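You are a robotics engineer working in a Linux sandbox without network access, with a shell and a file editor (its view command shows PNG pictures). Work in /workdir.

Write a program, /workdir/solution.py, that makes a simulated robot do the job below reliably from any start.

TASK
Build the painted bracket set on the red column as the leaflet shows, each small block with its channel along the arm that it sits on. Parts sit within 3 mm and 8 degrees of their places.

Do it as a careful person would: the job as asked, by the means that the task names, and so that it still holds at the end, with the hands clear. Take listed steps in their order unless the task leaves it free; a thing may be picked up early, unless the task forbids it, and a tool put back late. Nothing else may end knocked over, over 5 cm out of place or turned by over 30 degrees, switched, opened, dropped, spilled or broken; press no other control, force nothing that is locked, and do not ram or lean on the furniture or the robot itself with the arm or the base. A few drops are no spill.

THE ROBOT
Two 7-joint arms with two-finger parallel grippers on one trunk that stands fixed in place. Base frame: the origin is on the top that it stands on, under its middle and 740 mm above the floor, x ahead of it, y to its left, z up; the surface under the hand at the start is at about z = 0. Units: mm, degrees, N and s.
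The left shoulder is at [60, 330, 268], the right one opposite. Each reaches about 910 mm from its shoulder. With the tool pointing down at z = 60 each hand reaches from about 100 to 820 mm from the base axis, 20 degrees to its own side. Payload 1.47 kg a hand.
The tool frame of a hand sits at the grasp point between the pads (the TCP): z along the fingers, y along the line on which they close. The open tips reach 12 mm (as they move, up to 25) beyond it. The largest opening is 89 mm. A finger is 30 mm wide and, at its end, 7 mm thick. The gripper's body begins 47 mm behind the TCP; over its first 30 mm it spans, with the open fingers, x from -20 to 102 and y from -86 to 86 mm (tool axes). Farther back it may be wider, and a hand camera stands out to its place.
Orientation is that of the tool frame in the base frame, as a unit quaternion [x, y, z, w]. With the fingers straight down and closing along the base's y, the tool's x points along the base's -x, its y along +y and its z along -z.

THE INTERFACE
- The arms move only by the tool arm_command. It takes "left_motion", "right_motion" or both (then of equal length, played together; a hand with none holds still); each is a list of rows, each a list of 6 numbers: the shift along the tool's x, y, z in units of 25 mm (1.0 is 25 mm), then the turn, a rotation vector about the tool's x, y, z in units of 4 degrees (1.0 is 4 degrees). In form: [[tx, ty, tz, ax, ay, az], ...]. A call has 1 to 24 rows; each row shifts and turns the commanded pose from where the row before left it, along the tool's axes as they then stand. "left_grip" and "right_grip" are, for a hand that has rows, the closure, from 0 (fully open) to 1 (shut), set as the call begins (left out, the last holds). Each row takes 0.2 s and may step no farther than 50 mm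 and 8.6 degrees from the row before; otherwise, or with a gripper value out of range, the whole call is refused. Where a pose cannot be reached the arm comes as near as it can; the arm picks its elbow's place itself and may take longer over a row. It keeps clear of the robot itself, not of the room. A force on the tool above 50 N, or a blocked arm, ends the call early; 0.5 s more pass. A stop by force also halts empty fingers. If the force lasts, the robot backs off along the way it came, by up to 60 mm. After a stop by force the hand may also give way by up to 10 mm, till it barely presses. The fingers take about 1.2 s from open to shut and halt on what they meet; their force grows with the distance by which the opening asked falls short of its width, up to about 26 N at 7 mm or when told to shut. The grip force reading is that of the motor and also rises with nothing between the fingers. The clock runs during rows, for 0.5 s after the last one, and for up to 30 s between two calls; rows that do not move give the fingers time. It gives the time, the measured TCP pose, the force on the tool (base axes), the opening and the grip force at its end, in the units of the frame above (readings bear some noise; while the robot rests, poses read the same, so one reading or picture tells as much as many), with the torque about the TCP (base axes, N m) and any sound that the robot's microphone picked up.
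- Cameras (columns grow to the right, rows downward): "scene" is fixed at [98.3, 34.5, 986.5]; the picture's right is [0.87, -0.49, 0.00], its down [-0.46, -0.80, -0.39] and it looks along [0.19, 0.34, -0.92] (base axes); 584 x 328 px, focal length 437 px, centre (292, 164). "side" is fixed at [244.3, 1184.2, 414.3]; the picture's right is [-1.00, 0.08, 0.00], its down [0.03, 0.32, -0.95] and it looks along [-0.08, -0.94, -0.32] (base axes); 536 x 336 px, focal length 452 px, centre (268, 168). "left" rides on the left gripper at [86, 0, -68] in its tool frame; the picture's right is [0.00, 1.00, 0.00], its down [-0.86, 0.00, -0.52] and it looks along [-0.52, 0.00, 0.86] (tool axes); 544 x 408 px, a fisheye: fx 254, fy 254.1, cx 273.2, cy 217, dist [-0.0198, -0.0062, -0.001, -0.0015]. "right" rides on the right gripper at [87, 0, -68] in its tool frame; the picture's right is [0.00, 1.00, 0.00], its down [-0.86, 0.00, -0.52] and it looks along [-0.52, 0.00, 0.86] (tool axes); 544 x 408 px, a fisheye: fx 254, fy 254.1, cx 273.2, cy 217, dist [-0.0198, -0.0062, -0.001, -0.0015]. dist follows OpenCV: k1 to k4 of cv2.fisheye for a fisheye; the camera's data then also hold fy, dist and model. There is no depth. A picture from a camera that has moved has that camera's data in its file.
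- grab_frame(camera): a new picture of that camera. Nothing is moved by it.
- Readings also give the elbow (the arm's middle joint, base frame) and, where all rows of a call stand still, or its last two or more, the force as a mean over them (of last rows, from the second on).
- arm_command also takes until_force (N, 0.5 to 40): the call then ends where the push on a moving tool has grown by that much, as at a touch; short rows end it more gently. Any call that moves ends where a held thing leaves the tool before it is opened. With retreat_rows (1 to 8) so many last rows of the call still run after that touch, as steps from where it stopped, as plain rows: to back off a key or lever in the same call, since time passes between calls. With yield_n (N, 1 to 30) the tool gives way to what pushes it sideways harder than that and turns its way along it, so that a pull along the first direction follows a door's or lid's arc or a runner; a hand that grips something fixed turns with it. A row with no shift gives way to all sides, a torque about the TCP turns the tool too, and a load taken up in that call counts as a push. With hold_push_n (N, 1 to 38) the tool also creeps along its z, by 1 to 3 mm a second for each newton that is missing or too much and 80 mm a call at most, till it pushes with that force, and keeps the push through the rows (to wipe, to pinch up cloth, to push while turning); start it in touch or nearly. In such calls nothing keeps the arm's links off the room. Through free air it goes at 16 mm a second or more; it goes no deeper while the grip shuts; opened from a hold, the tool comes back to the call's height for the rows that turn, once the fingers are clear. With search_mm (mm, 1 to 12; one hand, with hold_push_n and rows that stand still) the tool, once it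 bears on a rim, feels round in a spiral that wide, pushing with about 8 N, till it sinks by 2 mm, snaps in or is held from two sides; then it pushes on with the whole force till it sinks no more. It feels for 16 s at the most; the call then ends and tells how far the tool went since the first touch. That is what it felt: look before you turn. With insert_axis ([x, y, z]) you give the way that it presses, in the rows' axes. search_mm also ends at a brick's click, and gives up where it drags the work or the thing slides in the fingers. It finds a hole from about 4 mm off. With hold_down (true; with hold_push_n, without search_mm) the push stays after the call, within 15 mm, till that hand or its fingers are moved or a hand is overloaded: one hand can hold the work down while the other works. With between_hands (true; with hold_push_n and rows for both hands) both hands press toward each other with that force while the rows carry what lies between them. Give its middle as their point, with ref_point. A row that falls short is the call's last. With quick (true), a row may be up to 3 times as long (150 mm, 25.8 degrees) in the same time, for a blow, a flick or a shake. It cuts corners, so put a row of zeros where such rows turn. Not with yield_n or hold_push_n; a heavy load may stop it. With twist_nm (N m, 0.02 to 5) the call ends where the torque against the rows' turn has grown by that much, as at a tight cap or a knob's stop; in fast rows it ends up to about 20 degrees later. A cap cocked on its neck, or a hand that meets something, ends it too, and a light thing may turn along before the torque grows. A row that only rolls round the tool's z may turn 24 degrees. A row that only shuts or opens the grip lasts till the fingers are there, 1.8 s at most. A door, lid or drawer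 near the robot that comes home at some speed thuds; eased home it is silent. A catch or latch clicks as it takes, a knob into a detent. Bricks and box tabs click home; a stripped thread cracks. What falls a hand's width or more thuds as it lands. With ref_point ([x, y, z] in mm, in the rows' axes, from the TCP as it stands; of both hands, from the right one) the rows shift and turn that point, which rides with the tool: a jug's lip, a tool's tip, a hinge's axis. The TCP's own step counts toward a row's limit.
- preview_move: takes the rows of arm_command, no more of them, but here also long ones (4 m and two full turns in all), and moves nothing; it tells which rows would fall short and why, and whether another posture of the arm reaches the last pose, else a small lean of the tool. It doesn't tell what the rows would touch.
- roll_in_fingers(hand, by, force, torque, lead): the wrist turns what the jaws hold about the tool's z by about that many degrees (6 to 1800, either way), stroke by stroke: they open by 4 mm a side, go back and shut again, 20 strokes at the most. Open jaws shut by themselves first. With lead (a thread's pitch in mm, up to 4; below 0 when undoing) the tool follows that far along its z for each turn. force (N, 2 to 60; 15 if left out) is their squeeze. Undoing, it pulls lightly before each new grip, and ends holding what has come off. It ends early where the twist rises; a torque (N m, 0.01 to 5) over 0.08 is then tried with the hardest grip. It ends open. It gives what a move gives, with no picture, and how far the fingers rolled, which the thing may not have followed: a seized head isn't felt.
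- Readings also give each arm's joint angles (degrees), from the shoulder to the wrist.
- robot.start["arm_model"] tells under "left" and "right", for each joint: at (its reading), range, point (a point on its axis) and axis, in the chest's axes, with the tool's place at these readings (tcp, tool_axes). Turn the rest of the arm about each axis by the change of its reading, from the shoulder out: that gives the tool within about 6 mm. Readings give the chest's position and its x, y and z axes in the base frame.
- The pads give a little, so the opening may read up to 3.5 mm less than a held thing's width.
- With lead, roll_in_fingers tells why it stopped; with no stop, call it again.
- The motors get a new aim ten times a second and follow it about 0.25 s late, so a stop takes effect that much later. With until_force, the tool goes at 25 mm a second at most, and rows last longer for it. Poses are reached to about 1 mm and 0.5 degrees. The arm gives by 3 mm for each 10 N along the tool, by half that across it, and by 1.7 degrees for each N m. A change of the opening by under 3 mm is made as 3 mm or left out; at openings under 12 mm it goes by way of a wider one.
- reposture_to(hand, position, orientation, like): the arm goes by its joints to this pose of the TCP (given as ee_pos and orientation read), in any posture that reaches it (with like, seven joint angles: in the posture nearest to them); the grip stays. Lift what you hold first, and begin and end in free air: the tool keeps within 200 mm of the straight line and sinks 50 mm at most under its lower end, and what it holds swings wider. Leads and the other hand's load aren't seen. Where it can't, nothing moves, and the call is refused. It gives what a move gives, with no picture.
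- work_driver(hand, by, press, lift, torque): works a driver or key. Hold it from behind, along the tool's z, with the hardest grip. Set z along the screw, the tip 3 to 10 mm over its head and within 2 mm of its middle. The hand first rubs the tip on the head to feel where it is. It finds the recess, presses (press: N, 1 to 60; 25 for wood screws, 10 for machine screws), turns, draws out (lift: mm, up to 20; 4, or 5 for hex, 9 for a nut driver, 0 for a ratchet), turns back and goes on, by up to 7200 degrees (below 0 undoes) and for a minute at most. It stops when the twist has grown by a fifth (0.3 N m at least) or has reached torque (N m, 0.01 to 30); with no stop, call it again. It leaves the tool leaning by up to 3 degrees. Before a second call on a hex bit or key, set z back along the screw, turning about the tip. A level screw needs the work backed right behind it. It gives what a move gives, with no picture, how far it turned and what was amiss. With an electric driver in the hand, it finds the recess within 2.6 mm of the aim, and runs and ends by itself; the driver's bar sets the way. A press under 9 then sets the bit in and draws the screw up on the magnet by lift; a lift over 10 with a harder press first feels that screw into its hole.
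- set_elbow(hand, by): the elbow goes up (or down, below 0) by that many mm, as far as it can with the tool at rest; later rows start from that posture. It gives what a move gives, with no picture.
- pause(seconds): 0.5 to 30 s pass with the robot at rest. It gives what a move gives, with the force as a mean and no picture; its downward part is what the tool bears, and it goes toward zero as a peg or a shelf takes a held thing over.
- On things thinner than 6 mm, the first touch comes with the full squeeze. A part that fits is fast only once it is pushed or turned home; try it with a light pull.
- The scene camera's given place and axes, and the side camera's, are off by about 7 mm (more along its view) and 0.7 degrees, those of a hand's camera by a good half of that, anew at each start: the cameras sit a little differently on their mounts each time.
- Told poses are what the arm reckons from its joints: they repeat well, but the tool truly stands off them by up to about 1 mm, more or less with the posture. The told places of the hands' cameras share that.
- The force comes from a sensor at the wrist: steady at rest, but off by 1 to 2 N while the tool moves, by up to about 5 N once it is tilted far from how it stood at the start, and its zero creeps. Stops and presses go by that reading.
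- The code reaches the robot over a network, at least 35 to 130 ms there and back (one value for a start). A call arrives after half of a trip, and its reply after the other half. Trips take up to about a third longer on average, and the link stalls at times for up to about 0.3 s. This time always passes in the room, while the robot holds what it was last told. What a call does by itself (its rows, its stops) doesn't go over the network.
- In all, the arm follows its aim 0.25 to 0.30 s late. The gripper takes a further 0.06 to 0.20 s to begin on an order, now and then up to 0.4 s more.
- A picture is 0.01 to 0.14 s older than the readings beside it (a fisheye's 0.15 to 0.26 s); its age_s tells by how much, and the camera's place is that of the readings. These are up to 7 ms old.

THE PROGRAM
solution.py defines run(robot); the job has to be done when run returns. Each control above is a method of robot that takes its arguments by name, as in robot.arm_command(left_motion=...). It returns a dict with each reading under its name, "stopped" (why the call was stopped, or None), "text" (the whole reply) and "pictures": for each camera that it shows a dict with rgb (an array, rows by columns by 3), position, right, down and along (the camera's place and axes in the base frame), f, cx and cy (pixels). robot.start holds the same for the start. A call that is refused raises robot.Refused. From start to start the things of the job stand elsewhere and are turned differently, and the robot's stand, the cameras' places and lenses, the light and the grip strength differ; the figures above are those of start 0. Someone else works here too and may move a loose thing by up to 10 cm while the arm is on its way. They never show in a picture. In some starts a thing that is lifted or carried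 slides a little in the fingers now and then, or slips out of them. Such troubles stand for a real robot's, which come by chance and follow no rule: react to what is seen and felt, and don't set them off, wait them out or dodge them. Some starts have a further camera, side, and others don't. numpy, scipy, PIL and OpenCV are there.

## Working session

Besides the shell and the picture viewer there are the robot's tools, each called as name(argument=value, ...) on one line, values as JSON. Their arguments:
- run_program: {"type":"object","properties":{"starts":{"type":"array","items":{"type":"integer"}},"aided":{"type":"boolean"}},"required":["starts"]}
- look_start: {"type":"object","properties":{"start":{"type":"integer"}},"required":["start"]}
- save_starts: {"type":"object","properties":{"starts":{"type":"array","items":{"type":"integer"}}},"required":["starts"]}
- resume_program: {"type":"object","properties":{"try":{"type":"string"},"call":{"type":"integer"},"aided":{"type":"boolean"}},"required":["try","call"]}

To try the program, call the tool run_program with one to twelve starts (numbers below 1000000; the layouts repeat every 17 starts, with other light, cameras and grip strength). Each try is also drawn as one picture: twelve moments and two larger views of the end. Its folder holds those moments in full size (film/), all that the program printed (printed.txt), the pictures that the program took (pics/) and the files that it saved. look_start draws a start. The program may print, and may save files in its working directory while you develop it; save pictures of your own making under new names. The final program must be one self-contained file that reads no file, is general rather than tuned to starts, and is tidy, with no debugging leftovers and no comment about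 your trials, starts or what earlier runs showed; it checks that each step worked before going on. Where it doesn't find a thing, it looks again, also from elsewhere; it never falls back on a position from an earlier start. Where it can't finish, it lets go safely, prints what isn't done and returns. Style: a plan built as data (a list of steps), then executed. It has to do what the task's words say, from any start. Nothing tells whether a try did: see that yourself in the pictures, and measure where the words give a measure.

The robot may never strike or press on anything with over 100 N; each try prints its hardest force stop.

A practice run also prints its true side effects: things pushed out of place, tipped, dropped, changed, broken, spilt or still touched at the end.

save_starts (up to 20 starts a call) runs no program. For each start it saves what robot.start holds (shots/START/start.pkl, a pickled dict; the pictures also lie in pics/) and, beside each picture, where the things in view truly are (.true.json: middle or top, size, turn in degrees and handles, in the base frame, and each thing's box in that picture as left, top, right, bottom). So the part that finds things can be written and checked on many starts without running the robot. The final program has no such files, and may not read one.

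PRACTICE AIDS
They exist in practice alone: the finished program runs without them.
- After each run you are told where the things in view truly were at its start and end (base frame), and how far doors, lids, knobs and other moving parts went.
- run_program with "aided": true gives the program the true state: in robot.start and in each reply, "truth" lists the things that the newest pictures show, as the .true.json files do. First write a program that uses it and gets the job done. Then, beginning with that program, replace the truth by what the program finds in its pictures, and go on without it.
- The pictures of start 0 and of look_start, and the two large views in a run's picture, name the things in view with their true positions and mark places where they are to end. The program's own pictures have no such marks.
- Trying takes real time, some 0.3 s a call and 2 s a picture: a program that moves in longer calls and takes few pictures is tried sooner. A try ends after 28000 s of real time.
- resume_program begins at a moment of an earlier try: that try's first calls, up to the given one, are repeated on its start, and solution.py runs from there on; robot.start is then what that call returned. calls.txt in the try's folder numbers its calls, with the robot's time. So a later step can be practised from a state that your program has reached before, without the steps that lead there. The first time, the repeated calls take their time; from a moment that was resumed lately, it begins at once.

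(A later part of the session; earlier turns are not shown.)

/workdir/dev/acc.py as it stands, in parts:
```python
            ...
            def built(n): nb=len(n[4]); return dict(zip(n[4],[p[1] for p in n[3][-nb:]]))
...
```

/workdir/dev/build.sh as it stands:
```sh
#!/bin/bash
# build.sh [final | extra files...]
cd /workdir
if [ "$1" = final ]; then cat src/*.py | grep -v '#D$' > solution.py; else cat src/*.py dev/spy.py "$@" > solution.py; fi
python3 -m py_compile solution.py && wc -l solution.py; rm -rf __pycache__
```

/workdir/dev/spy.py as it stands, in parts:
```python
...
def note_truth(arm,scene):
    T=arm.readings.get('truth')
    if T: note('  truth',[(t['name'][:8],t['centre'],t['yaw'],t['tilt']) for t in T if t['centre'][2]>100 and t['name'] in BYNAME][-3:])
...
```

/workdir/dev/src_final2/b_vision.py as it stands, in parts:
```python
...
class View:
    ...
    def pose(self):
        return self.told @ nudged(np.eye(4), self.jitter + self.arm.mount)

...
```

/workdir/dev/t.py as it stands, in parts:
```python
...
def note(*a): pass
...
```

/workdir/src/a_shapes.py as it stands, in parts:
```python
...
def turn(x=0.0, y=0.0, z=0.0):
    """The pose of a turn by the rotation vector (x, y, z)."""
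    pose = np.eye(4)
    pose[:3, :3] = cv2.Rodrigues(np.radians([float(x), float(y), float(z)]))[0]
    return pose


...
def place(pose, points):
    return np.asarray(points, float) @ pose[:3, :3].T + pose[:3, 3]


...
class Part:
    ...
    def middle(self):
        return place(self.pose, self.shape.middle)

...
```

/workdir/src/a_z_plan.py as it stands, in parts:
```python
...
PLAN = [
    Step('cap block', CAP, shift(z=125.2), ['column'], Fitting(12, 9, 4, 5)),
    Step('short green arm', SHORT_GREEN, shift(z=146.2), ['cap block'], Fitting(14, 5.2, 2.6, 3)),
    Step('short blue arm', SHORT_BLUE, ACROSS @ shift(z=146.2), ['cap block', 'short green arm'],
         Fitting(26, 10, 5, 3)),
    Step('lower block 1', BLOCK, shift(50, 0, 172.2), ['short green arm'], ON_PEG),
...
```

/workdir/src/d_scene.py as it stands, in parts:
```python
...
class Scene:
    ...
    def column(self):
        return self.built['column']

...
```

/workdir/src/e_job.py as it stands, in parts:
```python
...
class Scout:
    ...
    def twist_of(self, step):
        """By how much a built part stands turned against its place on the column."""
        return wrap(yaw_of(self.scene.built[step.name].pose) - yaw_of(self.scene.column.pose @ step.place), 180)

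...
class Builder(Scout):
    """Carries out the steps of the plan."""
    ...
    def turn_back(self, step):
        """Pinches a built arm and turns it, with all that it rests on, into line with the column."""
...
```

```bash
cd /workdir && cat src/e_job.py
```

```text
# ---------------------------------------------------------------- keeping track of things

# Where each hand looks from: distance and bearing from its shoulder, and the camera's side.
LOOKOUTS = [(400, 65, -100), (400, 25, 100), (540, 15, 0), (420, -15, -100), (560, -30, 0), (400, -50, 100)]
MORE_LOOKOUTS = [(320, -60, -60), (540, -50, 110), (300, -10, 30), (560, -5, -110), (300, 35, -40), (520, 50, 110)]
PLAY = np.array([0.2, 0.2, 0.5, 0, 0, 0.3])


def nearest(poses, pose):
    return min(poses, key=lambda other: norm(difference(other, pose)))


class Scout:
    """Moves the arms over the table and keeps the scene in line with what their cameras show."""

    def __init__(self, robot):
        readings = dict(robot.start)
        self.arms = [Arm(robot, name, readings) for name in ('left', 'right')]
        self.scene = Scene(self.arms)

    def travel(self, arm, goal):
        """Brings a hand to the goal on a clear way, once the other one is at rest."""
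        scene, other = self.scene, self.scene.other(arm)
        if other.space is other.resting_space and norm(difference(other.aim, other.rest)) > 10 and goal is not arm.rest:
            self.travel(other, other.rest)
        change = difference(goal, arm.aim)
        if norm(change[:3]) > 120 or norm(change[3:]) > 25 or any(
                scene.passing_risk(arm, pose, 1) == math.inf for pose in line(arm.aim, goal, 20)):
            vias = scene.route(arm, goal, arm.opening, scene.load(arm))
            if vias is None and scene.way_up(arm, goal, 380, arm.opening, scene.load(arm))[1] is not None:
                self.untwist(arm)
                vias = scene.route(arm, goal, arm.opening, scene.load(arm))
            if vias is None:
                raise Trouble(f'the {arm.name} arm has no clear way')
            arm.move(vias[0])
            for via in vias[1:]:
                arm.swing(via)
        arm.move(goal, 25)

    def untwist(self, arm):
        """Feels its way up out of a posture from which no clear way is known, and takes a plain one there."""
        note('untwist', arm.name, arm.chain.polar(arm.aim))  #D
        arm.play(line(arm.aim, self.scene.way_out(arm), 10), until_force=6)
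        distance, bearing, height, _, _, roll = arm.chain.polar(arm.aim)
        plain = [np.clip(distance, 320, 480), np.clip(bearing, -70, 70), 380, 0, 0, np.clip(roll, -90, 90)]
        if height > 300:
            arm.swing(arm.chain.from_polar(plain))

    def pictures(self, arm, pose, directions=(180,)):
        """Pictures from the pose and from beside it, about in these directions from the camera's side."""
        self.travel(arm, pose)
        heading, views = yaw_of(pose @ turn(x=180)), []
        for direction in directions:
            sides = [shift(*place(turn(z=heading + direction + change), (60, 0, height))) @ pose
                     for height in (5, 40) for change in (0, -45, 45, -90, 90, 180)]
            risks = [0.2 * rank + max(self.scene.passing_risk(arm, via, 2 * count)
                                      for count, via in enumerate(line(pose, side, 16)))
                     for rank, side in enumerate(sides)]
            if min(risks) < math.inf:
                arm.move(sides[np.argmin(risks)], 25)
                views.append(arm.look())
                arm.move(pose, 25)
        return views + [arm.look()]

    def survey(self, lookouts):
        """Pictures of the whole table by both hands."""
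        views = []
        for arm, (distance, bearing, roll) in itertools.product(self.arms, lookouts):
            with suppress(Trouble):
                self.travel(arm, arm.chain.from_polar([distance, bearing * arm.side, 340, 0, 0, roll * arm.side]))
                views.append(arm.look())
        return views

    def look_around(self, point, height, arm=None):
        """Pictures from over the point, with the camera on different sides."""
        arm = arm or min(self.arms, key=lambda arm: abs(arm.chain.polar(shift(*point))[0] - 400))
        distance, bearing = arm.chain.polar(shift(*point))[:2]
        views = []
        for roll in (-110, 0, 110):
            for up, out in itertools.product((0, 50, 100, 150, 220), (0, -90, 90)):
                pose = arm.chain.from_polar([np.clip(distance + out, 250, 600), bearing, height + up, 0, 0, roll])
                if self.scene.passing_risk(arm, pose, 25) < 1:
                    with suppress(Trouble):
                        self.travel(arm, pose)
                        views.append(arm.look())
                    break
        return views

    def prepare(self):
        """Finds the column and the parts, maps the free room and calibrates the hand cameras."""
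        scene, views = self.scene, []
        for arm in self.arms:
            arm.move(raised(arm.aim, max(0, 350 - arm.aim[2, 3])))
            self.travel(arm, arm.rest)
        for lookouts in (LOOKOUTS, MORE_LOOKOUTS):
            views += self.survey(lookouts)
            calibrate([Part(shape, pose_at(spot)) for shape in KIT for spot in spots(views, shape, TABLE, 700)],
                      views, (10, 8, 6, 4, 3, 2))
            for column in discover(COLUMN, 1, views, [], TABLE, 750):
                column.pose = nearest(alike(COLUMN, column.pose), shift(*column.pose[:3, 3]) @ ACROSS)
                scene.built, scene.loose = {'column': column}, []
                for shape in KIT:
                    scene.loose += discover(shape, self.missing(shape), views, scene.parts, column.middle, 520)
            if scene.built and not any(map(self.missing, KIT)):
                break
        if not scene.built:
            raise Trouble('the column is not in sight')
        scene.map_room(views)
        for arm in self.arms[::-1]:
            views += self.look_around(scene.column.middle, 190, arm)
        calibrate(scene.parts, views, FINE)
        self.update(views, scene.parts)
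        self.find_missing(views, scene.column.middle, None)
        note('prepare', [arm.mount for arm in self.arms], len(scene.loose), len(views))  #D
        scene.map_room(views)

    def missing(self, shape):
        return max(0, sum(step.shape is shape for step in PLAN) - sum(part.shape is shape for part in self.scene.parts))

    def is_due(self, step):
        return step.name not in self.scene.built and set(step.guides) <= set(self.scene.built)

    def goal_of(self, step):
        """Where the step's part fits into its guides, drawn toward its true place as far as the play allows."""
        guides = [(self.scene.built[name], PLACES[name]) for name in step.guides]
        planned = np.vstack([place(pose, part.shape.corners) for part, pose in guides])
        actual = np.vstack([place(part.pose, part.shape.corners) for part, _ in guides])
        a, b = ((points - points.mean(0))[:, :2] @ (1, 1j) for points in (planned, actual))
        frame = shift(*actual.mean(0)) @ turn(z=np.angle(np.vdot(a, b), deg=True)) @ shift(*-planned.mean(0))
        goal = frame @ step.place
        return nudged(goal, difference(self.scene.column.pose @ step.place, goal).clip(-PLAY, PLAY))

    def sits(self, part, step):
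        """Whether the part is at the place of that step."""
        error = difference(nearest(alike(part.shape, part.pose), self.goal_of(step)), self.goal_of(step))
        return part.shape is step.shape and norm(error[:3]) < 2.5 and norm(error[3:]) < 6

    def confirm(self, part, views):
        """Fits a loose part anew. Tells whether the views show it about where it was."""
        doubt = ON_TABLE if part.standing else (3, 3, 2, 3, 3, 3)
        agreement, fitted = best_fit(part.shape, [part.pose], views, self.scene.besides(part), doubt, COARSE)
        note('confirm', part.shape.name, agreement, fitted and difference(fitted.pose, part.pose))  #D
        if agreement > SURE:
            part.pose = fitted.pose
        return agreement > SURE

    def showing(self, part, views):
        """The nearest views in which little of the part is hidden."""
        corners, others = place(part.pose, part.shape.corners), self.scene.besides(part)
        clear = [view for view in views if view.shows(corners, others).mean() > 0.6]
        return nearest_views(clear, part.middle, 4)

    def update(self, views, parts):
        """Fits those of the parts anew that are loose, and forgets the ones that are no longer there."""
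        scene = self.scene
        for part in [part for part in parts if part in scene.loose and part.holder is None]:
            showing = self.showing(part, views)
            if showing and not self.confirm(part, showing) and painted_share(part, showing, scene.parts) < 0.7:
                scene.loose.remove(part)

    def verify(self, step, views):
        """Measures a built part and forgets it if it is gone or off its place. Tells whether it is there."""
        scene, part, goal = self.scene, self.scene.built[step.name], self.goal_of(step)
        others, rim = scene.besides(part), step.fitting.rim
        fitted = Part(part.shape, part.pose)
        agreement, = fit([([fitted], IN_PLACE)], views, others, FINE)
        first = agreement  #D
        if agreement < 0.75:
            poses = [raised(goal, height) @ turn(y=pitch) for height in (0, rim / 2, rim) for pitch in (0, -8, 8)]
            rival, twin = best_fit(part.shape, poses, views, others, (3, 3, 3, 5, 5, 4), COARSE)
            if rival > max(agreement + 0.1, SURE):
                agreement, fitted = rival, twin
        note('after', step.name, first, agreement, painted_share(fitted, views, others), difference(fitted.pose, goal), 'to column', difference(inverse(scene.column.pose @ step.place) @ fitted.pose, np.eye(4)))  #D
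        if agreement > 0.4 and self.sits(fitted, step) and painted_share(fitted, views, others) > 0.7:
            part.pose = fitted.pose
        else:
            del scene.built[step.name]
        return step.name in scene.built

    def notice(self, step, views):
        """Counts the step as done if the views clearly show a part in its place."""
        scene, part = self.scene, Part(step.shape, self.goal_of(step))
        showing = self.showing(part, views)
        agreement, = fit([([part], IN_PLACE)], showing, scene.parts, FINE)
        note('notice', step.name, len(showing), agreement, self.sits(part, step))  #D
        if agreement > 0.6 and self.sits(part, step) and painted_share(part, showing, scene.parts) > 0.7:
            scene.loose = [other for other in scene.loose if not overlap(other, part)]
            scene.built[step.name] = part

    def inspect(self, views):
        """Verifies what is built from the top down till parts are in their places, then looks at the places above."""
        built = self.scene.built
        for step in reversed(PLAN):
            if step.name in built and LOADS[step.name].isdisjoint(built):
                showing = self.showing(built[step.name], views)
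                if showing:
                    self.verify(step, showing)
        for step in filter(self.is_due, PLAN):
            self.notice(step, views)

    def follow_column(self, views):
        """Fits the column anew, and the set that can turn on it. Tells whether both are about where they were."""
        scene, built = self.scene, list(self.scene.built.values())
        agreement, (column, *upper) = turned_fit(built, views, scene.loose, (3, 3, 1, 0.05, 0.05, 2))
        if agreement > SURE:
            column.pose[:3, :3] = scene.column.pose[:3, :3]
            fit([(group, ON_AXIS) for group in ([column], upper) if group], views, scene.loose)
            note('column', agreement, difference(column.pose, scene.column.pose), 'yaw', yaw_of(column.pose), 'twist', upper and wrap(yaw_of(upper[0].pose) - yaw_of(column.pose), 90))  #D
            for part, twin in zip(built, [column, *upper]):
                part.pose = twin.pose
        else: note('column lost', agreement)  #D
        return agreement > SURE

    def follow_arm(self, step, views):
        """Fits a built arm anew, together with the blocks on its pegs."""
        built = self.scene.built
        parts = [built[step.name], *(built[upper.name] for upper in PLAN if upper.guides == [step.name])]
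        agreement, twins = turned_fit(parts, nearest_views(views, parts[0].middle, 3), self.scene.parts, IN_PLACE)
        note('long arm', agreement, difference(twins[0].pose, parts[0].pose))  #D
        if agreement > SURE:
            for part, twin in zip(parts, twins):
                part.pose = twin.pose

    def twist_of(self, step):
        """By how much a built part stands turned against its place on the column."""
        return wrap(yaw_of(self.scene.built[step.name].pose) - yaw_of(self.scene.column.pose @ step.place), 180)

    def find_column(self):
        """Looks for the column, which may have been moved with all that is built on it. Returns the views."""
        scene = self.scene
        views = self.look_around(scene.column.middle, 310)
        for lookouts in ((), LOOKOUTS):
            views += self.survey(lookouts)
            if self.follow_column(nearest_views(views, scene.column.middle, 3)):
                return views
            for found in discover(COLUMN, 1, views, [], scene.column.middle, 200):
                change = nearest(alike(COLUMN, found.pose), scene.column.pose) @ inverse(scene.column.pose)
                for part in scene.built.values():
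                    part.pose = change @ part.pose
                self.follow_column(nearest_views(views, scene.column.middle, 3))
                return views
        raise Trouble('the column is not in sight')

    def adopt(self, part):
        """Counts a part that was found as built, if it sits in a place that is due, or else as loose."""
        scene = self.scene
        for step in filter(self.is_due, PLAN):
            if self.sits(part, step):
                part.pose = nearest(alike(part.shape, part.pose), self.goal_of(step))
                scene.built[step.name] = part
                return
        scene.loose.append(part)

    def find_missing(self, views, point, room, barren=()):
        """Takes a close look at each lump of stray paint, high ones and those near the point first."""
        scene = self.scene
        lumps = [lump for colour in HUES if any(self.missing(shape) for shape in KIT if shape.colour == colour)
                 for lump in clouds(views, colour, scene.parts, room, scene.column.middle, 600, 6.0)
                 if all(norm(lump.middle - middle) > 15 for middle in barren)]
        for lump in sorted(lumps, key=lambda lump: norm(lump.middle[:2] - point[:2]) - 3 * lump.top):
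            barren = [*barren, lump.middle]
            views = views + self.look_around(lump.middle, lump.top + 50)
            close = nearest_views(views, lump.middle, 6)
            finer = clouds(close, lump.colour, scene.parts, room, lump.middle, 130, 4.0)
            lump = min([other for other in finer if norm(other.middle - lump.middle) < 45] or [lump],
                       key=lambda other: norm(other.middle - lump.middle))
< truncated lines 269-372 >
...cene.other(self.arm)
        with self.arm.staying():
            leaver.grip(45)
            leaver.move(backed(leaver.aim, 70), 10)
            self.travel(leaver, leaver.rest)

    def check_hold(self, views):
        """Fits the held part anew, as it may have slid or turned between the pads."""
        part = self.scene.load(self.arm)
        others = self.scene.besides(part)
        best = Part(part.shape, part.pose, self.arm)
        agreement, = fit([([best], (2, 0.7, 0.1, 0.3, 0.1, 0.4))], views, others)
        first, steady = agreement, best  #D
        needed = agreement + 0.15
        for x, z, pitch in itertools.product((0, -4, 4, -9, 9, -14, 14), (0, 4), (0, -7, 7)) if needed < 1 else ():
            slid = Part(part.shape, shift(x, 0, z + 20) @ turn(y=pitch) @ shift(z=-20) @ part.pose, self.arm)
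            rival, = fit([([slid], (4, 0.4, 3, 0.2, 5, 0.3))], views, others, COARSE[1:])
            if rival > max(needed, agreement):
                agreement, best = rival, slid
        note('hold', first, agreement, 'steady' if best is steady else 'SLID', difference(best.pose, part.pose))  #D
        if agreement < SURE or not self.holding():
            raise Trouble(f'the {part.shape.name} does not sit in the fingers as it should')
        part.pose, self.grip = best.pose, self.grip._replace(hold=inverse(best.pose))
        note_held(self.arm, part)  #D

    def let_go(self):
        arm, part = self.arm, self.scene.load(self.arm)
        if part:
            part.pose, part.holder = arm.pose @ part.pose, None
        arm.grip(self.grip.width + OPEN_TO_LEAVE)
        arm.move(backed(arm.aim, 10), 5)
        arm.move(backed(arm.aim, 35), 12)

    def set_down(self, rest):
        """Sets the held part on the table in that pose. One that is left to tip over is no longer known."""
        arm, part = self.arm, self.scene.load(self.arm)
        pose = rest @ inverse(part.pose)
        self.travel(arm, raised(backed(pose, 30), 20))
        arm.move(raised(pose, 16), 10)
        under_tips = place(pose, np.vstack(gripper_pieces(self.grip.width)))[:, 2].min()
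        arm.rise_to(pose[2, 3] - min(3, under_tips - 2), 1.5, until_force=4)
        self.let_go()
        part.pose = rest
        if not part.standing:
            self.scene.loose.remove(part)

    def line_up(self, step):
        """Brings the held part over its place and measures both by sight. Returns the part's goal."""
        scene, arm, part = self.scene, self.arm, self.scene.load(self.arm)
        for _ in range(3):
            risk, goal = scene.best_hold(arm, alike(part.shape, self.goal_of(step)), self.grip)
            if risk == math.inf:
                break
            above = raised(goal @ inverse(part.pose), step.fitting.rim + 25)
            views = self.pictures(arm, above, (180,) if part.shape.colour == 'gold' else (135, -135))
            self.check_hold(views)
            if not self.follow_column(views):
                self.find_column()
                continue
            guides = [([scene.built[name]], (0.6, 0.6, 0.3, 0.1, 0.1, 1)) for name in step.guides]
            fit(guides, views, scene.parts, FINE[1:])
            goal = nearest(alike(part.shape, self.goal_of(step)), goal)
            if scene.best_hold(arm, [raised(goal, 1)], self.grip)[0] < math.inf:
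                return goal
        raise Trouble(f'the {step.name} cannot be lined up with its place')

    def lower(self, fitting, goal, feelers):
        """Lowers the held part by feel, at and around its goal. Tells whether it went in."""
        arm, (rim, ledge, slack, push) = self.arm, fitting
        pose = goal @ inverse(self.scene.load(arm).pose)
        heading, seat = turn(z=yaw_of(pose @ turn(x=180))), pose[2, 3]
        arm.go(line(arm.aim, raised(pose, rim + 5), 4), until_force=6)
        for along, across in feelers:
            arm.settle(shift(*place(heading, (along, across, rim + 3))) @ pose)
            bears = arm.feel_down(seat + ledge + 2.5, seat - 5, push)
            note('down', (along, across), difference(arm.pose, pose), arm.readings[arm.name + '_force'], bears)  #D
            if not self.holding():
                raise Trouble('the part slipped out of the fingers')
            if bears and arm.pose[2, 3] < seat + slack:
                arm.move(raised(arm.aim, 1.2))
                return True
            arm.rise_to(seat + rim + 4, 3)
            if not bears:
                break
        arm.move(raised(pose, rim + 25), 6)
        return False

    def seat(self, step):
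        """Fits the held part into its place, lets go and checks that it sits there."""
        scene, arm, part = self.scene, self.arm, self.scene.load(self.arm)
        if not any(self.lower(step.fitting, self.line_up(step), feelers) for feelers in FEELERS):
            raise Trouble(f'the {step.name} does not go in')
        self.let_go()
        views = self.pictures(arm, arm.aim)
        self.follow_column(views)
        scene.loose.remove(part)
        part.pose = nearest(alike(part.shape, part.pose), self.goal_of(step))
        scene.built[step.name] = part
        if not self.verify(step, views):
            raise Trouble(f'the {step.name} does not sit in its place')
        note_truth(arm, scene)  #D

    def put_aside(self):
        """Sets the held part down where it can still be reached when it is due."""
        with self.scene.foreseeing(self.scene.load(self.arm).shape) as goal:
            rest = self.scene.clearing(self.arm, self.grip, goal)
        self.set_down(rest)

    def push_clear(self, parts):
        """Pushes one of the parts, which cannot be gripped, to where it has room. Tells whether there was a way."""
        scene = self.scene
        for part in parts:
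            push = scene.push_for(part) if part.foot < 45 else None
            if push:
                note('===== push', part.shape.name, part.middle, push.cost, push.arm.name, push.arm.chain.polar(push.start), difference(push.end, push.start))  #D
                arm, self.arm, self.grip = push.arm, push.arm, None
                scene.failures.append(push.start)
                arm.grip(0)
                self.travel(arm, backed(push.start, 45))
                arm.go(line(arm.aim, push.start, 5), until_force=6)
                scene.loose.remove(part)
                arm.play(line(push.start, push.end, 5), until_force=6)
                arm.move(backed(arm.aim, 45), 10)
                self.search(push.end[:3, 3], whole=False)
                return True
        return False

    def clear_up(self):
        """Brings each part that lies askew, or on what is built, back onto its foot on the table."""
        scene = self.scene
        for _ in range(TRIES):
            astray = sorted((part for part in scene.loose if not part.standing), key=lambda part: -part.middle[2])
            choice = scene.choose(astray, None)
            if not choice:
                if self.push_clear(astray):
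                    continue
                return
            note('===== rescue', choice.part.shape.name, choice.arm.name, round(choice.cost, 1), choice.part.middle, lean_of(choice.part.pose), lean_of(choice.grip.rest), choice.arm.chain.polar(choice.part.pose @ choice.grip.hold))  #D
            on_top = choice.part.middle[2] > 100
            self.take(choice)
            if choice.part.shape.colour != 'gold' and lean_of(self.grip.rest) > 45:
                self.hand_over()
            self.put_aside()
            self.search(choice.part.middle, whole=on_top)

    def make_room(self):
        """Moves aside each part that would be hard to reach once more is built."""
        scene = self.scene
        for part in [part for part in scene.loose if part not in self.weighed and part.standing]:
            with scene.foreseeing(part.shape) as goal:
                later = scene.choose([part], goal)
            choice = scene.choose([part], goal, later.cost - 5.5 if later else math.inf)
            if choice:
                note('===== aside', part.shape.name, choice.arm.name, round(choice.cost, 1), later and later.cost, part.pose[:3, 3], choice.arm.chain.polar(part.pose @ choice.grip.hold))  #D
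                self.take(choice)
                self.put_aside()
            if choice or later:
                self.weighed.add(part)
            elif not scene.neighbours([part], 60) and self.push_clear([part]):
                return

    def uncover(self, shape):
        """Makes room for the fingers at a loose part of that shape: moves a neighbour aside, or the part itself."""
        wanted = [part for part in self.scene.loose if part.shape is shape]
        choice = self.scene.choose(self.scene.neighbours(wanted, 40), None)
        if choice:
            note('===== uncover', choice.part.shape.name, choice.arm.name, round(choice.cost, 1), choice.part.middle)  #D
            self.take(choice)
            self.put_aside()
        elif not self.push_clear(wanted):
            raise Trouble(f'no {shape.name} is within reach')

    def carry_out(self, step):
        """Brings a part of the step's kind to its place, or to where it can be taken there."""
        scene, goal = self.scene, self.goal_of(step)
        candidates = sorted((part for part in scene.loose if part.shape is step.shape and part.standing),
                            key=lambda part: norm(part.middle[:2] - scene.column.middle[:2]))
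        choice = scene.choose(candidates, goal)
        if not choice:
            self.uncover(step.shape)
            return
        note('=====', step.name, choice.arm.name, round(choice.cost, 1), choice.direct, choice.part.pose[:3, 3], choice.arm.chain.polar(choice.part.pose @ choice.grip.hold))  #D
        self.take(choice)
        if choice.direct:
            self.seat(step)
        else:
            self.set_down(scene.clearing(self.arm, self.grip, goal))

    def turn_back(self, step):
        """Pinches a built arm and turns it, with all that it rests on, into line with the column."""
        scene, part, square = self.scene, self.scene.built[step.name], self.scene.column.pose @ step.place
        choice = scene.choose([part], None)
        if not choice:
            raise Trouble(f'the {step.name} is not within reach')
        arm, grip = self.arm, self.grip = choice.arm, choice.grip
        note('===== turn', step.name, arm.name, round(choice.cost, 1), self.twist_of(step), arm.chain.polar(part.pose @ grip.hold), grip.hold[:3, 3])  #D
        arm.grip(grip.opening)
        views = self.pictures(arm, backed(part.pose @ grip.hold, 45))
        if not self.follow_column(views):
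            raise Trouble('the column is no longer in its place')
        self.follow_arm(step, views)
        pose = part.pose @ grip.hold
        arm.move(backed(pose, 40), 10)
        arm.go(line(arm.aim, pose, 4), until_force=6)
        arm.settle(pose)
        before = np.array(arm.readings[arm.name + '_force'])  #D
        arm.grip(0)
        note('pinched', arm.opening, difference(arm.pose, pose), np.array(arm.readings[arm.name + '_force']) - before)  #D
        if self.holding():
            arm.feel_down(arm.aim[2, 3] - 0.5, arm.aim[2, 3] - 1.5, 1.2)
            note('pressed', difference(arm.pose, pose), np.array(arm.readings[arm.name + '_force']) - before)  #D
            change = about(part.pose, wrap(yaw_of(square) - yaw_of(arm.pose @ inverse(grip.hold)), 180))
            arm.go([change @ arm.aim] * 3, until_force=6)
            note('turned', yaw_of(change), difference(arm.pose, change @ pose), wrap(yaw_of(square) - yaw_of(arm.pose @ inverse(grip.hold)), 180), np.array(arm.readings[arm.name + '_force']) - before)  #D
            for other in list(scene.built.values())[1:]:
                other.pose = change @ other.pose
        self.let_go()

    def finish(self):
        """Checks the whole set from above, and turns back the long arm that is most out of line, if one is."""
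        views = self.find_column()
        for step in SQUARING:
            self.follow_arm(step, views)
        self.inspect(views)
        if self.undone(PLAN):
            raise Trouble(f'the {self.undone(PLAN)[0].name} has left its place')
        step = max(SQUARING, key=lambda step: abs(self.twist_of(step)))
        note('finish', [self.twist_of(step) for step in PLAN if step.shape is not BLOCK], [norm((part.pose - self.scene.column.pose @ PLACES[name])[:2, 3]) for name, part in self.scene.built.items()])  #D
        note_truth(self.arm, self.scene)  #D
        self.finished = abs(self.twist_of(step)) < SQUARE_WITHIN
        if not self.finished:
            self.turn_back(step)

    def empty_hand(self):
        """Sets down what the hand still holds, opens it and draws it back."""
        arm, part = self.arm, self.scene.load(self.arm)
        if part:
            arm.grip(0)
            if self.holding():
                arm.move(raised(arm.aim, 10), 5)
                self.put_aside()
                return
            self.scene.loose.remove(part)
        if self.grip:
            arm.grip(max(arm.opening, self.grip.opening))
        arm.play(line(arm.aim, backed(arm.aim, 30), 10))

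    def undone(self, plan):
        return [step for step in plan if step.name not in self.scene.built]

    def remaining(self, plan):
        """The names of all that is still to do."""
        return [step.name for step in self.undone(plan)] + ([] if self.finished else ['squaring'])

    def execute(self, plan):
        """Works on the first step that is not done, till all are; after a setback it looks round first."""
        tries, setback = Counter(), False
        while self.remaining(plan):
            due = self.remaining(plan)[0]
            tries[due] += 1
            if tries[due] > TRIES:
                raise Trouble(f'too many setbacks at the {due}')
            try:
                if setback:
                    point = self.arm.pose[:3, 3]
                    self.empty_hand()
                    self.search(point)
                setback = False
                self.clear_up()
                self.make_room()
                if self.undone(plan):
                    self.carry_out(self.undone(plan)[0])
                else:
                    self.finish()
            except Trouble as trouble:
                print(f'Setback at the {due}: {trouble}')
                setback = True

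    def stand_back(self):
        """Lets go of what is still held and brings both hands clear."""
        with suppress(Trouble):
            self.empty_hand()
        for arm in self.arms:
            with suppress(Trouble):
                self.travel(arm, arm.rest)


def run(robot):
    builder = Builder(robot)
    try:
        builder.prepare()
        builder.execute(PLAN)
    except Trouble as trouble:
        print(f'Giving up: {trouble}')
    builder.stand_back()
    remaining = builder.remaining(PLAN)
    print(f'Not done: {", ".join(remaining)}' if remaining else 'The bracket set is built.')
```

```bash
cd /workdir && sed -n 265,378p src/e_job.py
```

```text
            close = nearest_views(views, lump.middle, 6)
            finer = clouds(close, lump.colour, scene.parts, room, lump.middle, 130, 4.0)
            lump = min([other for other in finer if norm(other.middle - lump.middle) < 45] or [lump],
                       key=lambda other: norm(other.middle - lump.middle))
            shapes = [shape for shape in KIT if shape.colour == lump.colour and self.missing(shape)]
            agreement, part = any_pose(shapes, lump, close, scene.parts)
            note('lump', lump.colour, lump.middle, lump.top, agreement, part and (part.shape.name, part.middle, lean_of(part.pose), part.foot, part.standing))  #D
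            note_near(self.arms[0], lump.middle)  #D
            if agreement > 0.6:
                self.adopt(part)
                self.find_missing(views, point, room, barren[:-1])
                return

    def search(self, point, whole=True):
        """Looks round the point and over the column, and then farther till the place of each part is known."""
        views = self.look_around(point, 310)
        if whole:
            views += self.find_column()
            self.inspect(views)
        for lookouts in ((), LOOKOUTS, MORE_LOOKOUTS):
            views += self.survey(lookouts)
            self.update(views, self.scene.parts)
            self.find_missing(views, point, None if lookouts is MORE_LOOKOUTS else self.scene.room)
            if not any(map(self.missing, KIT)):
                break
        note_all(self.arms[0], self.scene)  #D


# ---------------------------------------------------------------- building

# Where a part is tried when it does not go in at once: toward the camera and across.
FEELERS = [[(0, 0), (-1.2, 0), (1.2, 0), (0, 1.1), (0, -1.1)],
           [(0, 0), (-2.4, 0), (2.4, 0), (-1.2, 1.1), (-1.2, -1.1), (1.2, 1.1), (1.2, -1.1), (-3.6, 0), (3.6, 0)]]


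class Builder(Scout):
    """Carries out the steps of the plan."""

    def __init__(self, robot):
        super().__init__(robot)
        self.arm, self.grip, self.weighed, self.finished = self.arms[0], None, set(), False

    def sight(self, part):
        """Brings the open hand over a part, and makes sure of its place and of what lies round it."""
        scene = self.scene
        for _ in range(3):
            expected = part.pose
            views = self.pictures(self.arm, backed(part.pose @ self.grip.hold, 40))
            if not self.confirm(part, views):
                scene.loose.remove(part)
                raise Trouble(f'the {part.shape.name} is no longer in its place')
            if norm(difference(part.pose, expected)) < 8:
                break
        known = len(scene.loose)
        self.update(views, [other for other in scene.besides(part) if norm(other.middle - part.middle) < 170])
        if len(scene.loose) < known:
            raise Trouble(f'something near the {part.shape.name} is no longer in its place')

    def grasp(self, choice):
        """Closes the fingers on the chosen part."""
        scene, part, arm, grip = self.scene, choice.part, choice.arm, choice.grip
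        self.arm, self.grip = arm, grip
        scene.failures.append(part.pose @ grip.hold)
        arm.grip(grip.opening)
        self.sight(part)
        pose = part.pose @ grip.hold
        if scene.work_risk(arm, pose, grip.opening, [part]) == math.inf:
            raise Trouble(f'the {part.shape.name} cannot be gripped that way')
        arm.move(backed(pose, 30), 10)
        arm.go(line(arm.aim, pose, 5) + [pose], until_force=10)
        arm.grip(0)
        note('gripped', arm.opening, difference(arm.pose, pose))  #D
        if not self.holding():
            raise Trouble(f'the fingers did not close on the {part.shape.name}')
        scene.failures.pop()
        meant = inverse(grip.hold)
        part.pose = nudged(meant, difference(inverse(arm.pose) @ part.pose, meant) * BETWEEN_PADS)
        part.holder = arm

    def holding(self):
        return abs(self.arm.opening - self.grip.width) < 4

    def take(self, choice):
        """Grips the chosen part and lifts it. One that has often resisted the fingers is pushed clear instead."""
        failures = sum(norm(pose[:3, 3] - choice.part.middle) < 70 for pose in self.scene.failures)
        if failures >= 3 and self.push_clear([choice.part]):
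            raise Trouble(f'the {choice.part.shape.name} could not be gripped where it lay')
        rise = 8 if choice.part.foot < 100 else 40
        self.grasp(choice)
        self.arm.move(raised(self.arm.aim, rise), 4)
        self.arm.move(backed(self.arm.aim, 37), 13)

    def hand_over(self):
        """Passes the held part to the other hand, which can set it down nearer to upright."""
        scene, giver, grip, part = self.scene, self.arm, self.grip, self.scene.load(self.arm)
        choice, held = scene.meeting(giver, grip), part.pose
        note('meeting', choice.cost, choice.part.middle, giver.chain.polar(choice.part.pose @ grip.hold), choice.arm.chain.polar(choice.part.pose @ choice.grip.hold))  #D
        scene.failures.append(choice.part.pose @ grip.hold)
        self.travel(giver, choice.part.pose @ inverse(held))
        scene.failures.pop()
        part.pose, part.holder = giver.pose @ held, None
        with giver.staying(), suppress(Trouble):
            self.grasp(choice._replace(part=part))
        if part.holder is None:
            note('handover failed')  #D
            self.arm, self.grip, part.pose, part.holder = giver, grip, held, giver
            scene.loose = [part, *(other for other in scene.loose if other is not part)]
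        leaver = scene.other(self.arm)
        with self.arm.staying():
            leaver.grip(45)
            leaver.move(backed(leaver.aim, 70), 10)
            self.travel(leaver, leaver.rest)

    def check_hold(self, views):
```

```bash
cd /workdir && cat src/a_z_plan.py && cat dev/n.sh && cat dev/fin.py dev/ends.py && cat dev/ends029.txt | head -3 && ls runs | tail -5
```

```text
# ---------------------------------------------------------------- the plan

# A fitting: from how high over its seat a part may meet its guides, the lowest height at which it can be caught
# on them, the height under which it counts as seated, and how hard it may be pushed without tipping what is built.
Fitting = namedtuple('Fitting', 'rim ledge slack push')
ON_PEG = Fitting(7, 5.2, 1.7, 1.6)

# A step: which part, its place in the column's frame, and the parts that guide it there.
Step = namedtuple('Step', 'name shape place guides fitting')
ACROSS = turn(z=90)
PLAN = [
    Step('cap block', CAP, shift(z=125.2), ['column'], Fitting(12, 9, 4, 5)),
    Step('short green arm', SHORT_GREEN, shift(z=146.2), ['cap block'], Fitting(14, 5.2, 2.6, 3)),
    Step('short blue arm', SHORT_BLUE, ACROSS @ shift(z=146.2), ['cap block', 'short green arm'],
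         Fitting(26, 10, 5, 3)),
    Step('lower block 1', BLOCK, shift(50, 0, 172.2), ['short green arm'], ON_PEG),
    Step('lower block 2', BLOCK, shift(-50, 0, 172.2), ['short green arm'], ON_PEG),
    Step('lower block 3', BLOCK, ACROSS @ shift(50, 0, 172.2), ['short blue arm'], ON_PEG),
    Step('lower block 4', BLOCK, ACROSS @ shift(-50, 0, 172.2), ['short blue arm'], ON_PEG),
    Step('long green arm', LONG_GREEN, shift(z=172.2), ['lower block 1', 'lower block 2'], Fitting(9, 8, 4, 3)),
    Step('long blue arm', LONG_BLUE, ACROSS @ shift(z=172.2), ['lower block 3', 'lower block 4', 'long green arm'],
         Fitting(38, 8, 4, 3)),
    Step('upper block 1', BLOCK, shift(90, 0, 210.7), ['long green arm'], ON_PEG),
    Step('upper block 2', BLOCK, shift(-90, 0, 210.7), ['long green arm'], ON_PEG),
    Step('upper block 3', BLOCK, ACROSS @ shift(90, 0, 210.7), ['long blue arm'], ON_PEG),
    Step('upper block 4', BLOCK, ACROSS @ shift(-90, 0, 210.7), ['long blue arm'], ON_PEG),
]
PLACES = {'column': np.eye(4), **{step.name: step.place for step in PLAN}}
# For each step, the steps whose parts lie on its part: those that it guides, and those right over it.
LOADS = {step.name: {upper.name for upper in PLAN[i + 1:]
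                     if step.name in upper.guides or np.allclose(upper.place[:2, 3], step.place[:2, 3])}
         for i, step in enumerate(PLAN)}
# The cap has play on the column's tenon: in the end the long arms are turned into line with the column.
SQUARING, SQUARE_WITHIN = [step for step in PLAN if step.shape in (LONG_GREEN, LONG_BLUE)], 0.6
KIT = (CAP, LONG_GREEN, LONG_BLUE, SHORT_GREEN, SHORT_BLUE, BLOCK)
TRIES = 12
#!/bin/bash
# n.sh run [pattern]
grep -v "rated\|  truth" /workdir/runs/$1/notes.txt | awk '/ prepare /{f=1} f' | grep -E "${2:-.}" | sed 's/  */ /g; s/\[ /[/g' | cut -c1-${W:-200}
"""fin.py RUNS..: true errors at the end, in the plinth's frame (aided dev runs)"""
import sys,glob,pickle,numpy as np
for d in sorted(sum((glob.glob(f'/workdir/runs/{a}*') for a in sys.argv[1:]),[])):
    C,N=pickle.load(open(d+'/log.pkl','rb'))
    T=[r['truth'] for n,k,r in C if n=='grab_frame' and r.get('truth')]
    col=[t for tt in T for t in tt if t['name']=='column plinth'][-1]; last={}
    for tt in T[-3:]:
        for t in tt:
            if t['centre'][2]>130 and t['name'].endswith(('block','arm')):
                q=complex(*np.subtract(t['centre'],col['centre'])[:2])*np.exp(-1j*np.radians(col['yaw']))
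                r=0 if t['name']!='small block' else 50 if t['centre'][2]<200 else 90
                k=min(range(4),key=lambda k:abs(q-r*1j**k)) if r else 0
                last[(t['name'],r,k)]=(abs(q-r*1j**k),(t['yaw']-col['yaw']+45)%90-45)
    print(d.split('/')[-1],len(last),'worst %.1f'%max(v[0] for v in last.values()),' '.join(f'{k[0][:7]} {v[1]:+.1f}' for k,v in sorted(last.items()) if not k[1]))
"""ends.py FILE: errors of end places (rounded figures of the run's reply) in the plinth's frame"""
import sys,numpy as np
for line in open(sys.argv[1]):
    if not line.strip(): continue
    name,*items=line.strip().split(';'); P=[np.array(i.split(),float) for i in items]
    x,y,_,a=P[0]; out=[]; worst=0; yaws=[]
    for p in P[1:]:
        r={143:0,163:0,195:0,183:50,221:90,222:90}[int(p[2])]; d=complex(p[0]-x,p[1]-y)*np.exp(-1j*np.radians(a))
        e=min(abs(d-r*1j**k) for k in range(4)); yaw=(p[3]-a+45)%90-45; yaws.append(yaw); out.append(e)
    print(name,'n',len(out),'worst mm %.1f'%max(out),'worst deg %.0f'%np.abs(yaws).max(),np.round(out,1))
200;333 15 69 -6;333 15 143 82;333 15 163 82;333 15 163 -8;326 -34 183 -98;382 8 183 -9;244 29 221 -8;347 104 221 -99;334 15 195 -99;334 15 195 -9;283 23 183 171;341 65 183 -99;423 2 221 171;320 -74 221 81
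201;375 150 69 -133;375 150 143 137;375 150 163 -133;375 151 163 137;342 114 183 -132;442 91 221 -43;437 217 221 47;338 185 183 137;376 151 195 47;375 151 195 137;412 117 183 137;409 187 183 47;315 85 222 -133;309 212 221 -42
202;328 400 69 -90;328 400 143 180;328 400 163 -90;328 400 163 0;328 350 183 -90;418 400 221 0;328 450 183 90;328 490 221 90;328 400 195 -90;328 400 195 -180;278 400 183 180;328 310 221 90;238 400 221 -180;378 400 183 0
030_start200
031_start101
031_start205
031_start207
031_start70
```

```bash
cd /workdir && cat > dev/exp10.py <<'EOF'

# forced twists: after the last step a long arm is turned to +-2.6 deg and the model is not told
_seat=Builder.seat; _done=set()
def _seat2(s,step):
    _seat(s,step)
    if step.name=='upper block 4' and step.name not in _done:
        _done.add(step.name); k=int(s.scene.column.middle[0]); name=['long blue arm','long green arm'][k//2%2]; sign=1 if k%2 else -1
        st=[x for x in PLAN if x.name==name][0]
        old={n:p.pose.copy() for n,p in s.scene.built.items()}; t0=s.twist_of(st)
        s.turn_back(st._replace(place=st.place@turn(z=2.6*sign))); note('FORCED TWIST',name,t0,2.6*sign); note_truth(s.arm,s.scene)
        for n,p in s.scene.built.items(): p.pose=old[n]
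Builder.seat=_seat2
EOF
dev/build.sh dev/exp10.py
```

```text
2138 solution.py
```

run_program(starts=[200,202,203,204], aided=true)

```text
start 200: the program ran to its end; ended at 1718 s after 1283 calls; force stops 0; side effects: none; picture: runs/032_start200/film.png
truly, at the start (base frame, mm): column plinth middle [333.0, 15.0, 69.0], turned -6.0 degrees; large cap block middle [342.0, -115.0, 18.0], turned 53.0 degrees; short green arm middle [76.0, 117.0, 17.0], turned -72.0 degrees; short blue arm middle [459.0, 321.0, 17.0], turned 128.0 degrees; small block middle [411.0, -206.0, 11.0], turned -12.0 degrees; small block middle [170.0, -186.0, 11.0], turned 68.0 degrees; small block middle [212.0, -320.0, 11.0], turned -67.0 degrees; small block middle [377.0, -279.0, 11.0], turned -115.0 degrees; long green arm middle [182.0, 9.0, 23.0], turned 66.0 degrees; long blue arm middle [304.0, 262.0, 23.0], turned 145.0 degrees; small block middle [232.0, -201.0, 11.0], turned 32.0 degrees; small block middle [453.0, 106.0, 11.0], turned -30.0 degrees; small block middle [386.0, -346.0, 11.0], turned 157.0 degrees; small block middle [472.0, -298.0, 11.0], turned 139.0 degrees; leaflet middle [602.0, 0.0, 133.0], turned -90.0 degrees; marble slab middle [338.0, -485.0, 89.0], turned -90.0 degrees
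truly, at the end (base frame, mm): column plinth middle [333.0, 15.0, 69.0], turned -6.0 degrees; large cap block middle [333.0, 15.0, 143.0], turned 84.0 degrees; short green arm middle [334.0, 15.0, 163.0], turned -96.0 degrees; short blue arm middle [334.0, 15.0, 163.0], turned 174.0 degrees; small block middle [329.0, -35.0, 183.0], turned -96.0 degrees; small block middle [384.0, 9.0, 183.0], turned -6.0 degrees; small block middle [244.0, 24.0, 221.0], turned -7.0 degrees; small block middle [344.0, 104.0, 221.0], turned -96.0 degrees; long green arm middle [334.0, 14.0, 195.0], turned 84.0 degrees; long blue arm middle [334.0, 14.0, 195.0], turned -6.0 degrees; small block middle [284.0, 20.0, 183.0], turned 174.0 degrees; small block middle [339.0, 64.0, 183.0], turned -96.0 degrees; small block middle [424.0, 4.0, 221.0], turned 173.0 degrees; small block middle [325.0, -76.0, 221.0], turned 84.0 degrees; carved bracket middle [244.0, -545.0, 46.0], turned -180.0 degrees; carved bracket middle [244.0, -505.0, 46.0], turned -180.0 degrees
Setback at the short green arm: the right arm did not arrive: stopped in row 3 (right hand): the held thing left the tool; the commanded pose is now the measured one
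Setback at the short green arm: the left arm did not arrive: stopped in row 1 (left hand): the held thing left the tool; the commanded pose is now the measured one
The bracket set is built.
calls 1284 pictures 151 cpu 182

start 202: the program ran to its end; ended at 1569 s after 1150 calls; force stops 0; side effects: none; picture: runs/032_start202/film.png
truly, at the start (base frame, mm): column plinth middle [328.0, 400.0, 69.0], turned -90.0 degrees; large cap block middle [376.0, 236.0, 18.0], turned -153.0 degrees; short green arm middle [465.0, 704.0, 17.0], turned -100.0 degrees; short blue arm middle [24.0, 519.0, 17.0], turned 97.0 degrees; small block middle [431.0, 442.0, 11.0], turned -72.0 degrees; small block middle [474.0, 43.0, 11.0], turned -54.0 degrees; small block middle [289.0, 297.0, 11.0], turned 80.0 degrees; small block middle [207.0, 364.0, 11.0], turned 114.0 degrees; long green arm middle [223.0, 512.0, 23.0], turned -95.0 degrees; long blue arm middle [345.0, 584.0, 23.0], turned -122.0 degrees; small block middle [236.0, 235.0, 11.0], turned 174.0 degrees; small block middle [146.0, 165.0, 11.0], turned 15.0 degrees; small block middle [295.0, 87.0, 11.0], turned 142.0 degrees; small block middle [301.0, 172.0, 11.0], turned -32.0 degrees; marble slab middle [338.0, -85.0, 89.0], turned -90.0 degrees; carved panel middle [292.0, -85.0, 25.0], turned -90.0 degrees
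truly, at the end (base frame, mm): column plinth middle [328.0, 400.0, 69.0], turned -90.0 degrees; large cap block middle [328.0, 400.0, 143.0], turned -180.0 degrees; short green arm middle [328.0, 400.0, 163.0], turned -90.0 degrees; short blue arm middle [328.0, 400.0, 163.0], turned 0.0 degrees; small block middle [328.0, 350.0, 183.0], turned -90.0 degrees; small block middle [418.0, 400.0, 221.0], turned 0.0 degrees; small block middle [328.0, 450.0, 183.0], turned 90.0 degrees; small block middle [328.0, 309.0, 221.0], turned 90.0 degrees; long green arm middle [328.0, 400.0, 195.0], turned -90.0 degrees; long blue arm middle [328.0, 399.0, 195.0], turned -180.0 degrees; small block middle [278.0, 400.0, 183.0], turned -180.0 degrees; small block middle [329.0, 490.0, 221.0], turned 91.0 degrees; small block middle [238.0, 399.0, 221.0], turned -179.0 degrees; small block middle [378.0, 400.0, 183.0], turned 0.0 degrees; grooved post middle [225.0, -533.0, 9.0], turned 87.0 degrees; grooved post middle [286.0, -533.0, 9.0], turned 93.0 degrees
Setback at the long blue arm: the left arm did not arrive: stopped in row 4 (left hand): the held thing left the tool; the commanded pose is now the measured one
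The bracket set is built.
calls 1151 pictures 140 cpu 184

start 203: the program ran to its end; ended at 1912 s after 1286 calls; force stops 0; side effects: none; picture: runs/032_start203/film.png
truly, at the start (base frame, mm): column plinth middle [328.0, 350.0, 69.0], turned -90.0 degrees; large cap block middle [399.0, 45.0, 18.0], turned 2.0 degrees; short green arm middle [290.0, 588.0, 17.0], turned -92.0 degrees; short blue arm middle [442.0, 466.0, 17.0], turned 89.0 degrees; small block middle [321.0, 467.0, 11.0], turned -105.0 degrees; small block middle [183.0, 265.0, 11.0], turned 90.0 degrees; small block middle [190.0, 392.0, 11.0], turned -101.0 degrees; small block middle [451.0, -41.0, 11.0], turned -75.0 degrees; long green arm middle [161.0, 524.0, 23.0], turned -32.0 degrees; long blue arm middle [384.0, 536.0, 23.0], turned -86.0 degrees; small block middle [316.0, 184.0, 11.0], turned -19.0 degrees; small block middle [435.0, 297.0, 11.0], turned -81.0 degrees; small block middle [349.0, 246.0, 11.0], turned 171.0 degrees; small block middle [232.0, 48.0, 11.0], turned -6.0 degrees; marble slab middle [338.0, -135.0, 89.0], turned -90.0 degrees; carved bracket middle [244.0, -75.0, 46.0], turned 180.0 degrees
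truly, at the end (base frame, mm): column plinth middle [328.0, 350.0, 69.0], turned -90.0 degrees; large cap block middle [328.0, 350.0, 143.0], turned 90.0 degrees; short green arm middle [329.0, 350.0, 163.0], turned 90.0 degrees; short blue arm middle [328.0, 350.0, 163.0], turned 0.0 degrees; small block middle [330.0, 261.0, 221.0], turned 90.0 degrees; small block middle [379.0, 350.0, 183.0], turned 0.0 degrees; small block middle [329.0, 301.0, 183.0], turned -90.0 degrees; small block middle [419.0, 351.0, 221.0], turned -180.0 degrees; long green arm middle [329.0, 351.0, 195.0], turned -90.0 degrees; long blue arm middle [329.0, 351.0, 195.0], turned 0.0 degrees; small block middle [278.0, 350.0, 183.0], turned -179.0 degrees; small block middle [329.0, 441.0, 221.0], turned -90.0 degrees; small block middle [329.0, 400.0, 183.0], turned -90.0 degrees; small block middle [239.0, 351.0, 221.0], turned 0.0 degrees; grooved post middle [225.0, -583.0, 9.0], turned 87.0 degrees; grooved post middle [286.0, -583.0, 9.0], turned 93.0 degrees
Setback at the lower block 3: the small block is no longer in its place
Setback at the upper block 4: the left arm did not arrive: stopped (left hand): the held thing left the tool; the commanded pose is now the measured one
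Setback at the upper block 4: the left arm refused: it found no way there; nothing moved
The bracket set is built.
calls 1287 pictures 157 cpu 502

start 204: the program ran to its end; ended at 1193 s after 939 calls; force stops 0; side effects: none; picture: runs/032_start204/film.png
truly, at the start (base frame, mm): column plinth middle [328.0, 400.0, 69.0], turned -90.0 degrees; large cap block middle [395.0, 194.0, 18.0], turned -87.0 degrees; short green arm middle [453.0, 441.0, 17.0], turned -69.0 degrees; short blue arm middle [390.0, 550.0, 17.0], turned 95.0 degrees; small block middle [395.0, 256.0, 11.0], turned -81.0 degrees; small block middle [166.0, 129.0, 11.0], turned -93.0 degrees; small block middle [293.0, 259.0, 11.0], turned 43.0 degrees; small block middle [222.0, 112.0, 11.0], turned -45.0 degrees; long green arm middle [136.0, 506.0, 23.0], turned 61.0 degrees; long blue arm middle [168.0, 644.0, 23.0], turned 175.0 degrees; small block middle [192.0, 333.0, 11.0], turned 178.0 degrees; small block middle [320.0, 191.0, 11.0], turned 45.0 degrees; small block middle [289.0, 103.0, 11.0], turned 100.0 degrees; small block middle [469.0, 161.0, 11.0], turned 6.0 degrees; marble slab middle [338.0, -85.0, 89.0], turned -90.0 degrees; carved bracket middle [244.0, -25.0, 46.0], turned 180.0 degrees
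truly, at the end (base frame, mm): column plinth middle [328.0, 400.0, 69.0], turned -90.0 degrees; large cap block middle [328.0, 400.0, 143.0], turned -90.0 degrees; short green arm middle [328.0, 400.0, 163.0], turned -90.0 degrees; short blue arm middle [328.0, 400.0, 163.0], turned -180.0 degrees; small block middle [329.0, 350.0, 183.0], turned -90.0 degrees; small block middle [419.0, 401.0, 221.0], turned -179.0 degrees; small block middle [328.0, 450.0, 183.0], turned 90.0 degrees; small block middle [328.0, 310.0, 221.0], turned -90.0 degrees; long green arm middle [329.0, 400.0, 195.0], turned -90.0 degrees; long blue arm middle [328.0, 400.0, 195.0], turned 1.0 degrees; small block middle [238.0, 399.0, 221.0], turned -179.0 degrees; small block middle [278.0, 400.0, 183.0], turned -179.0 degrees; small block middle [328.0, 490.0, 221.0], turned 90.0 degrees; small block middle [379.0, 400.0, 183.0], turned -180.0 degrees; grooved post middle [225.0, -533.0, 9.0], turned 87.0 degrees; grooved post middle [286.0, -533.0, 9.0], turned 93.0 degrees
The bracket set is built.
calls 940 pictures 110 cpu 125
```

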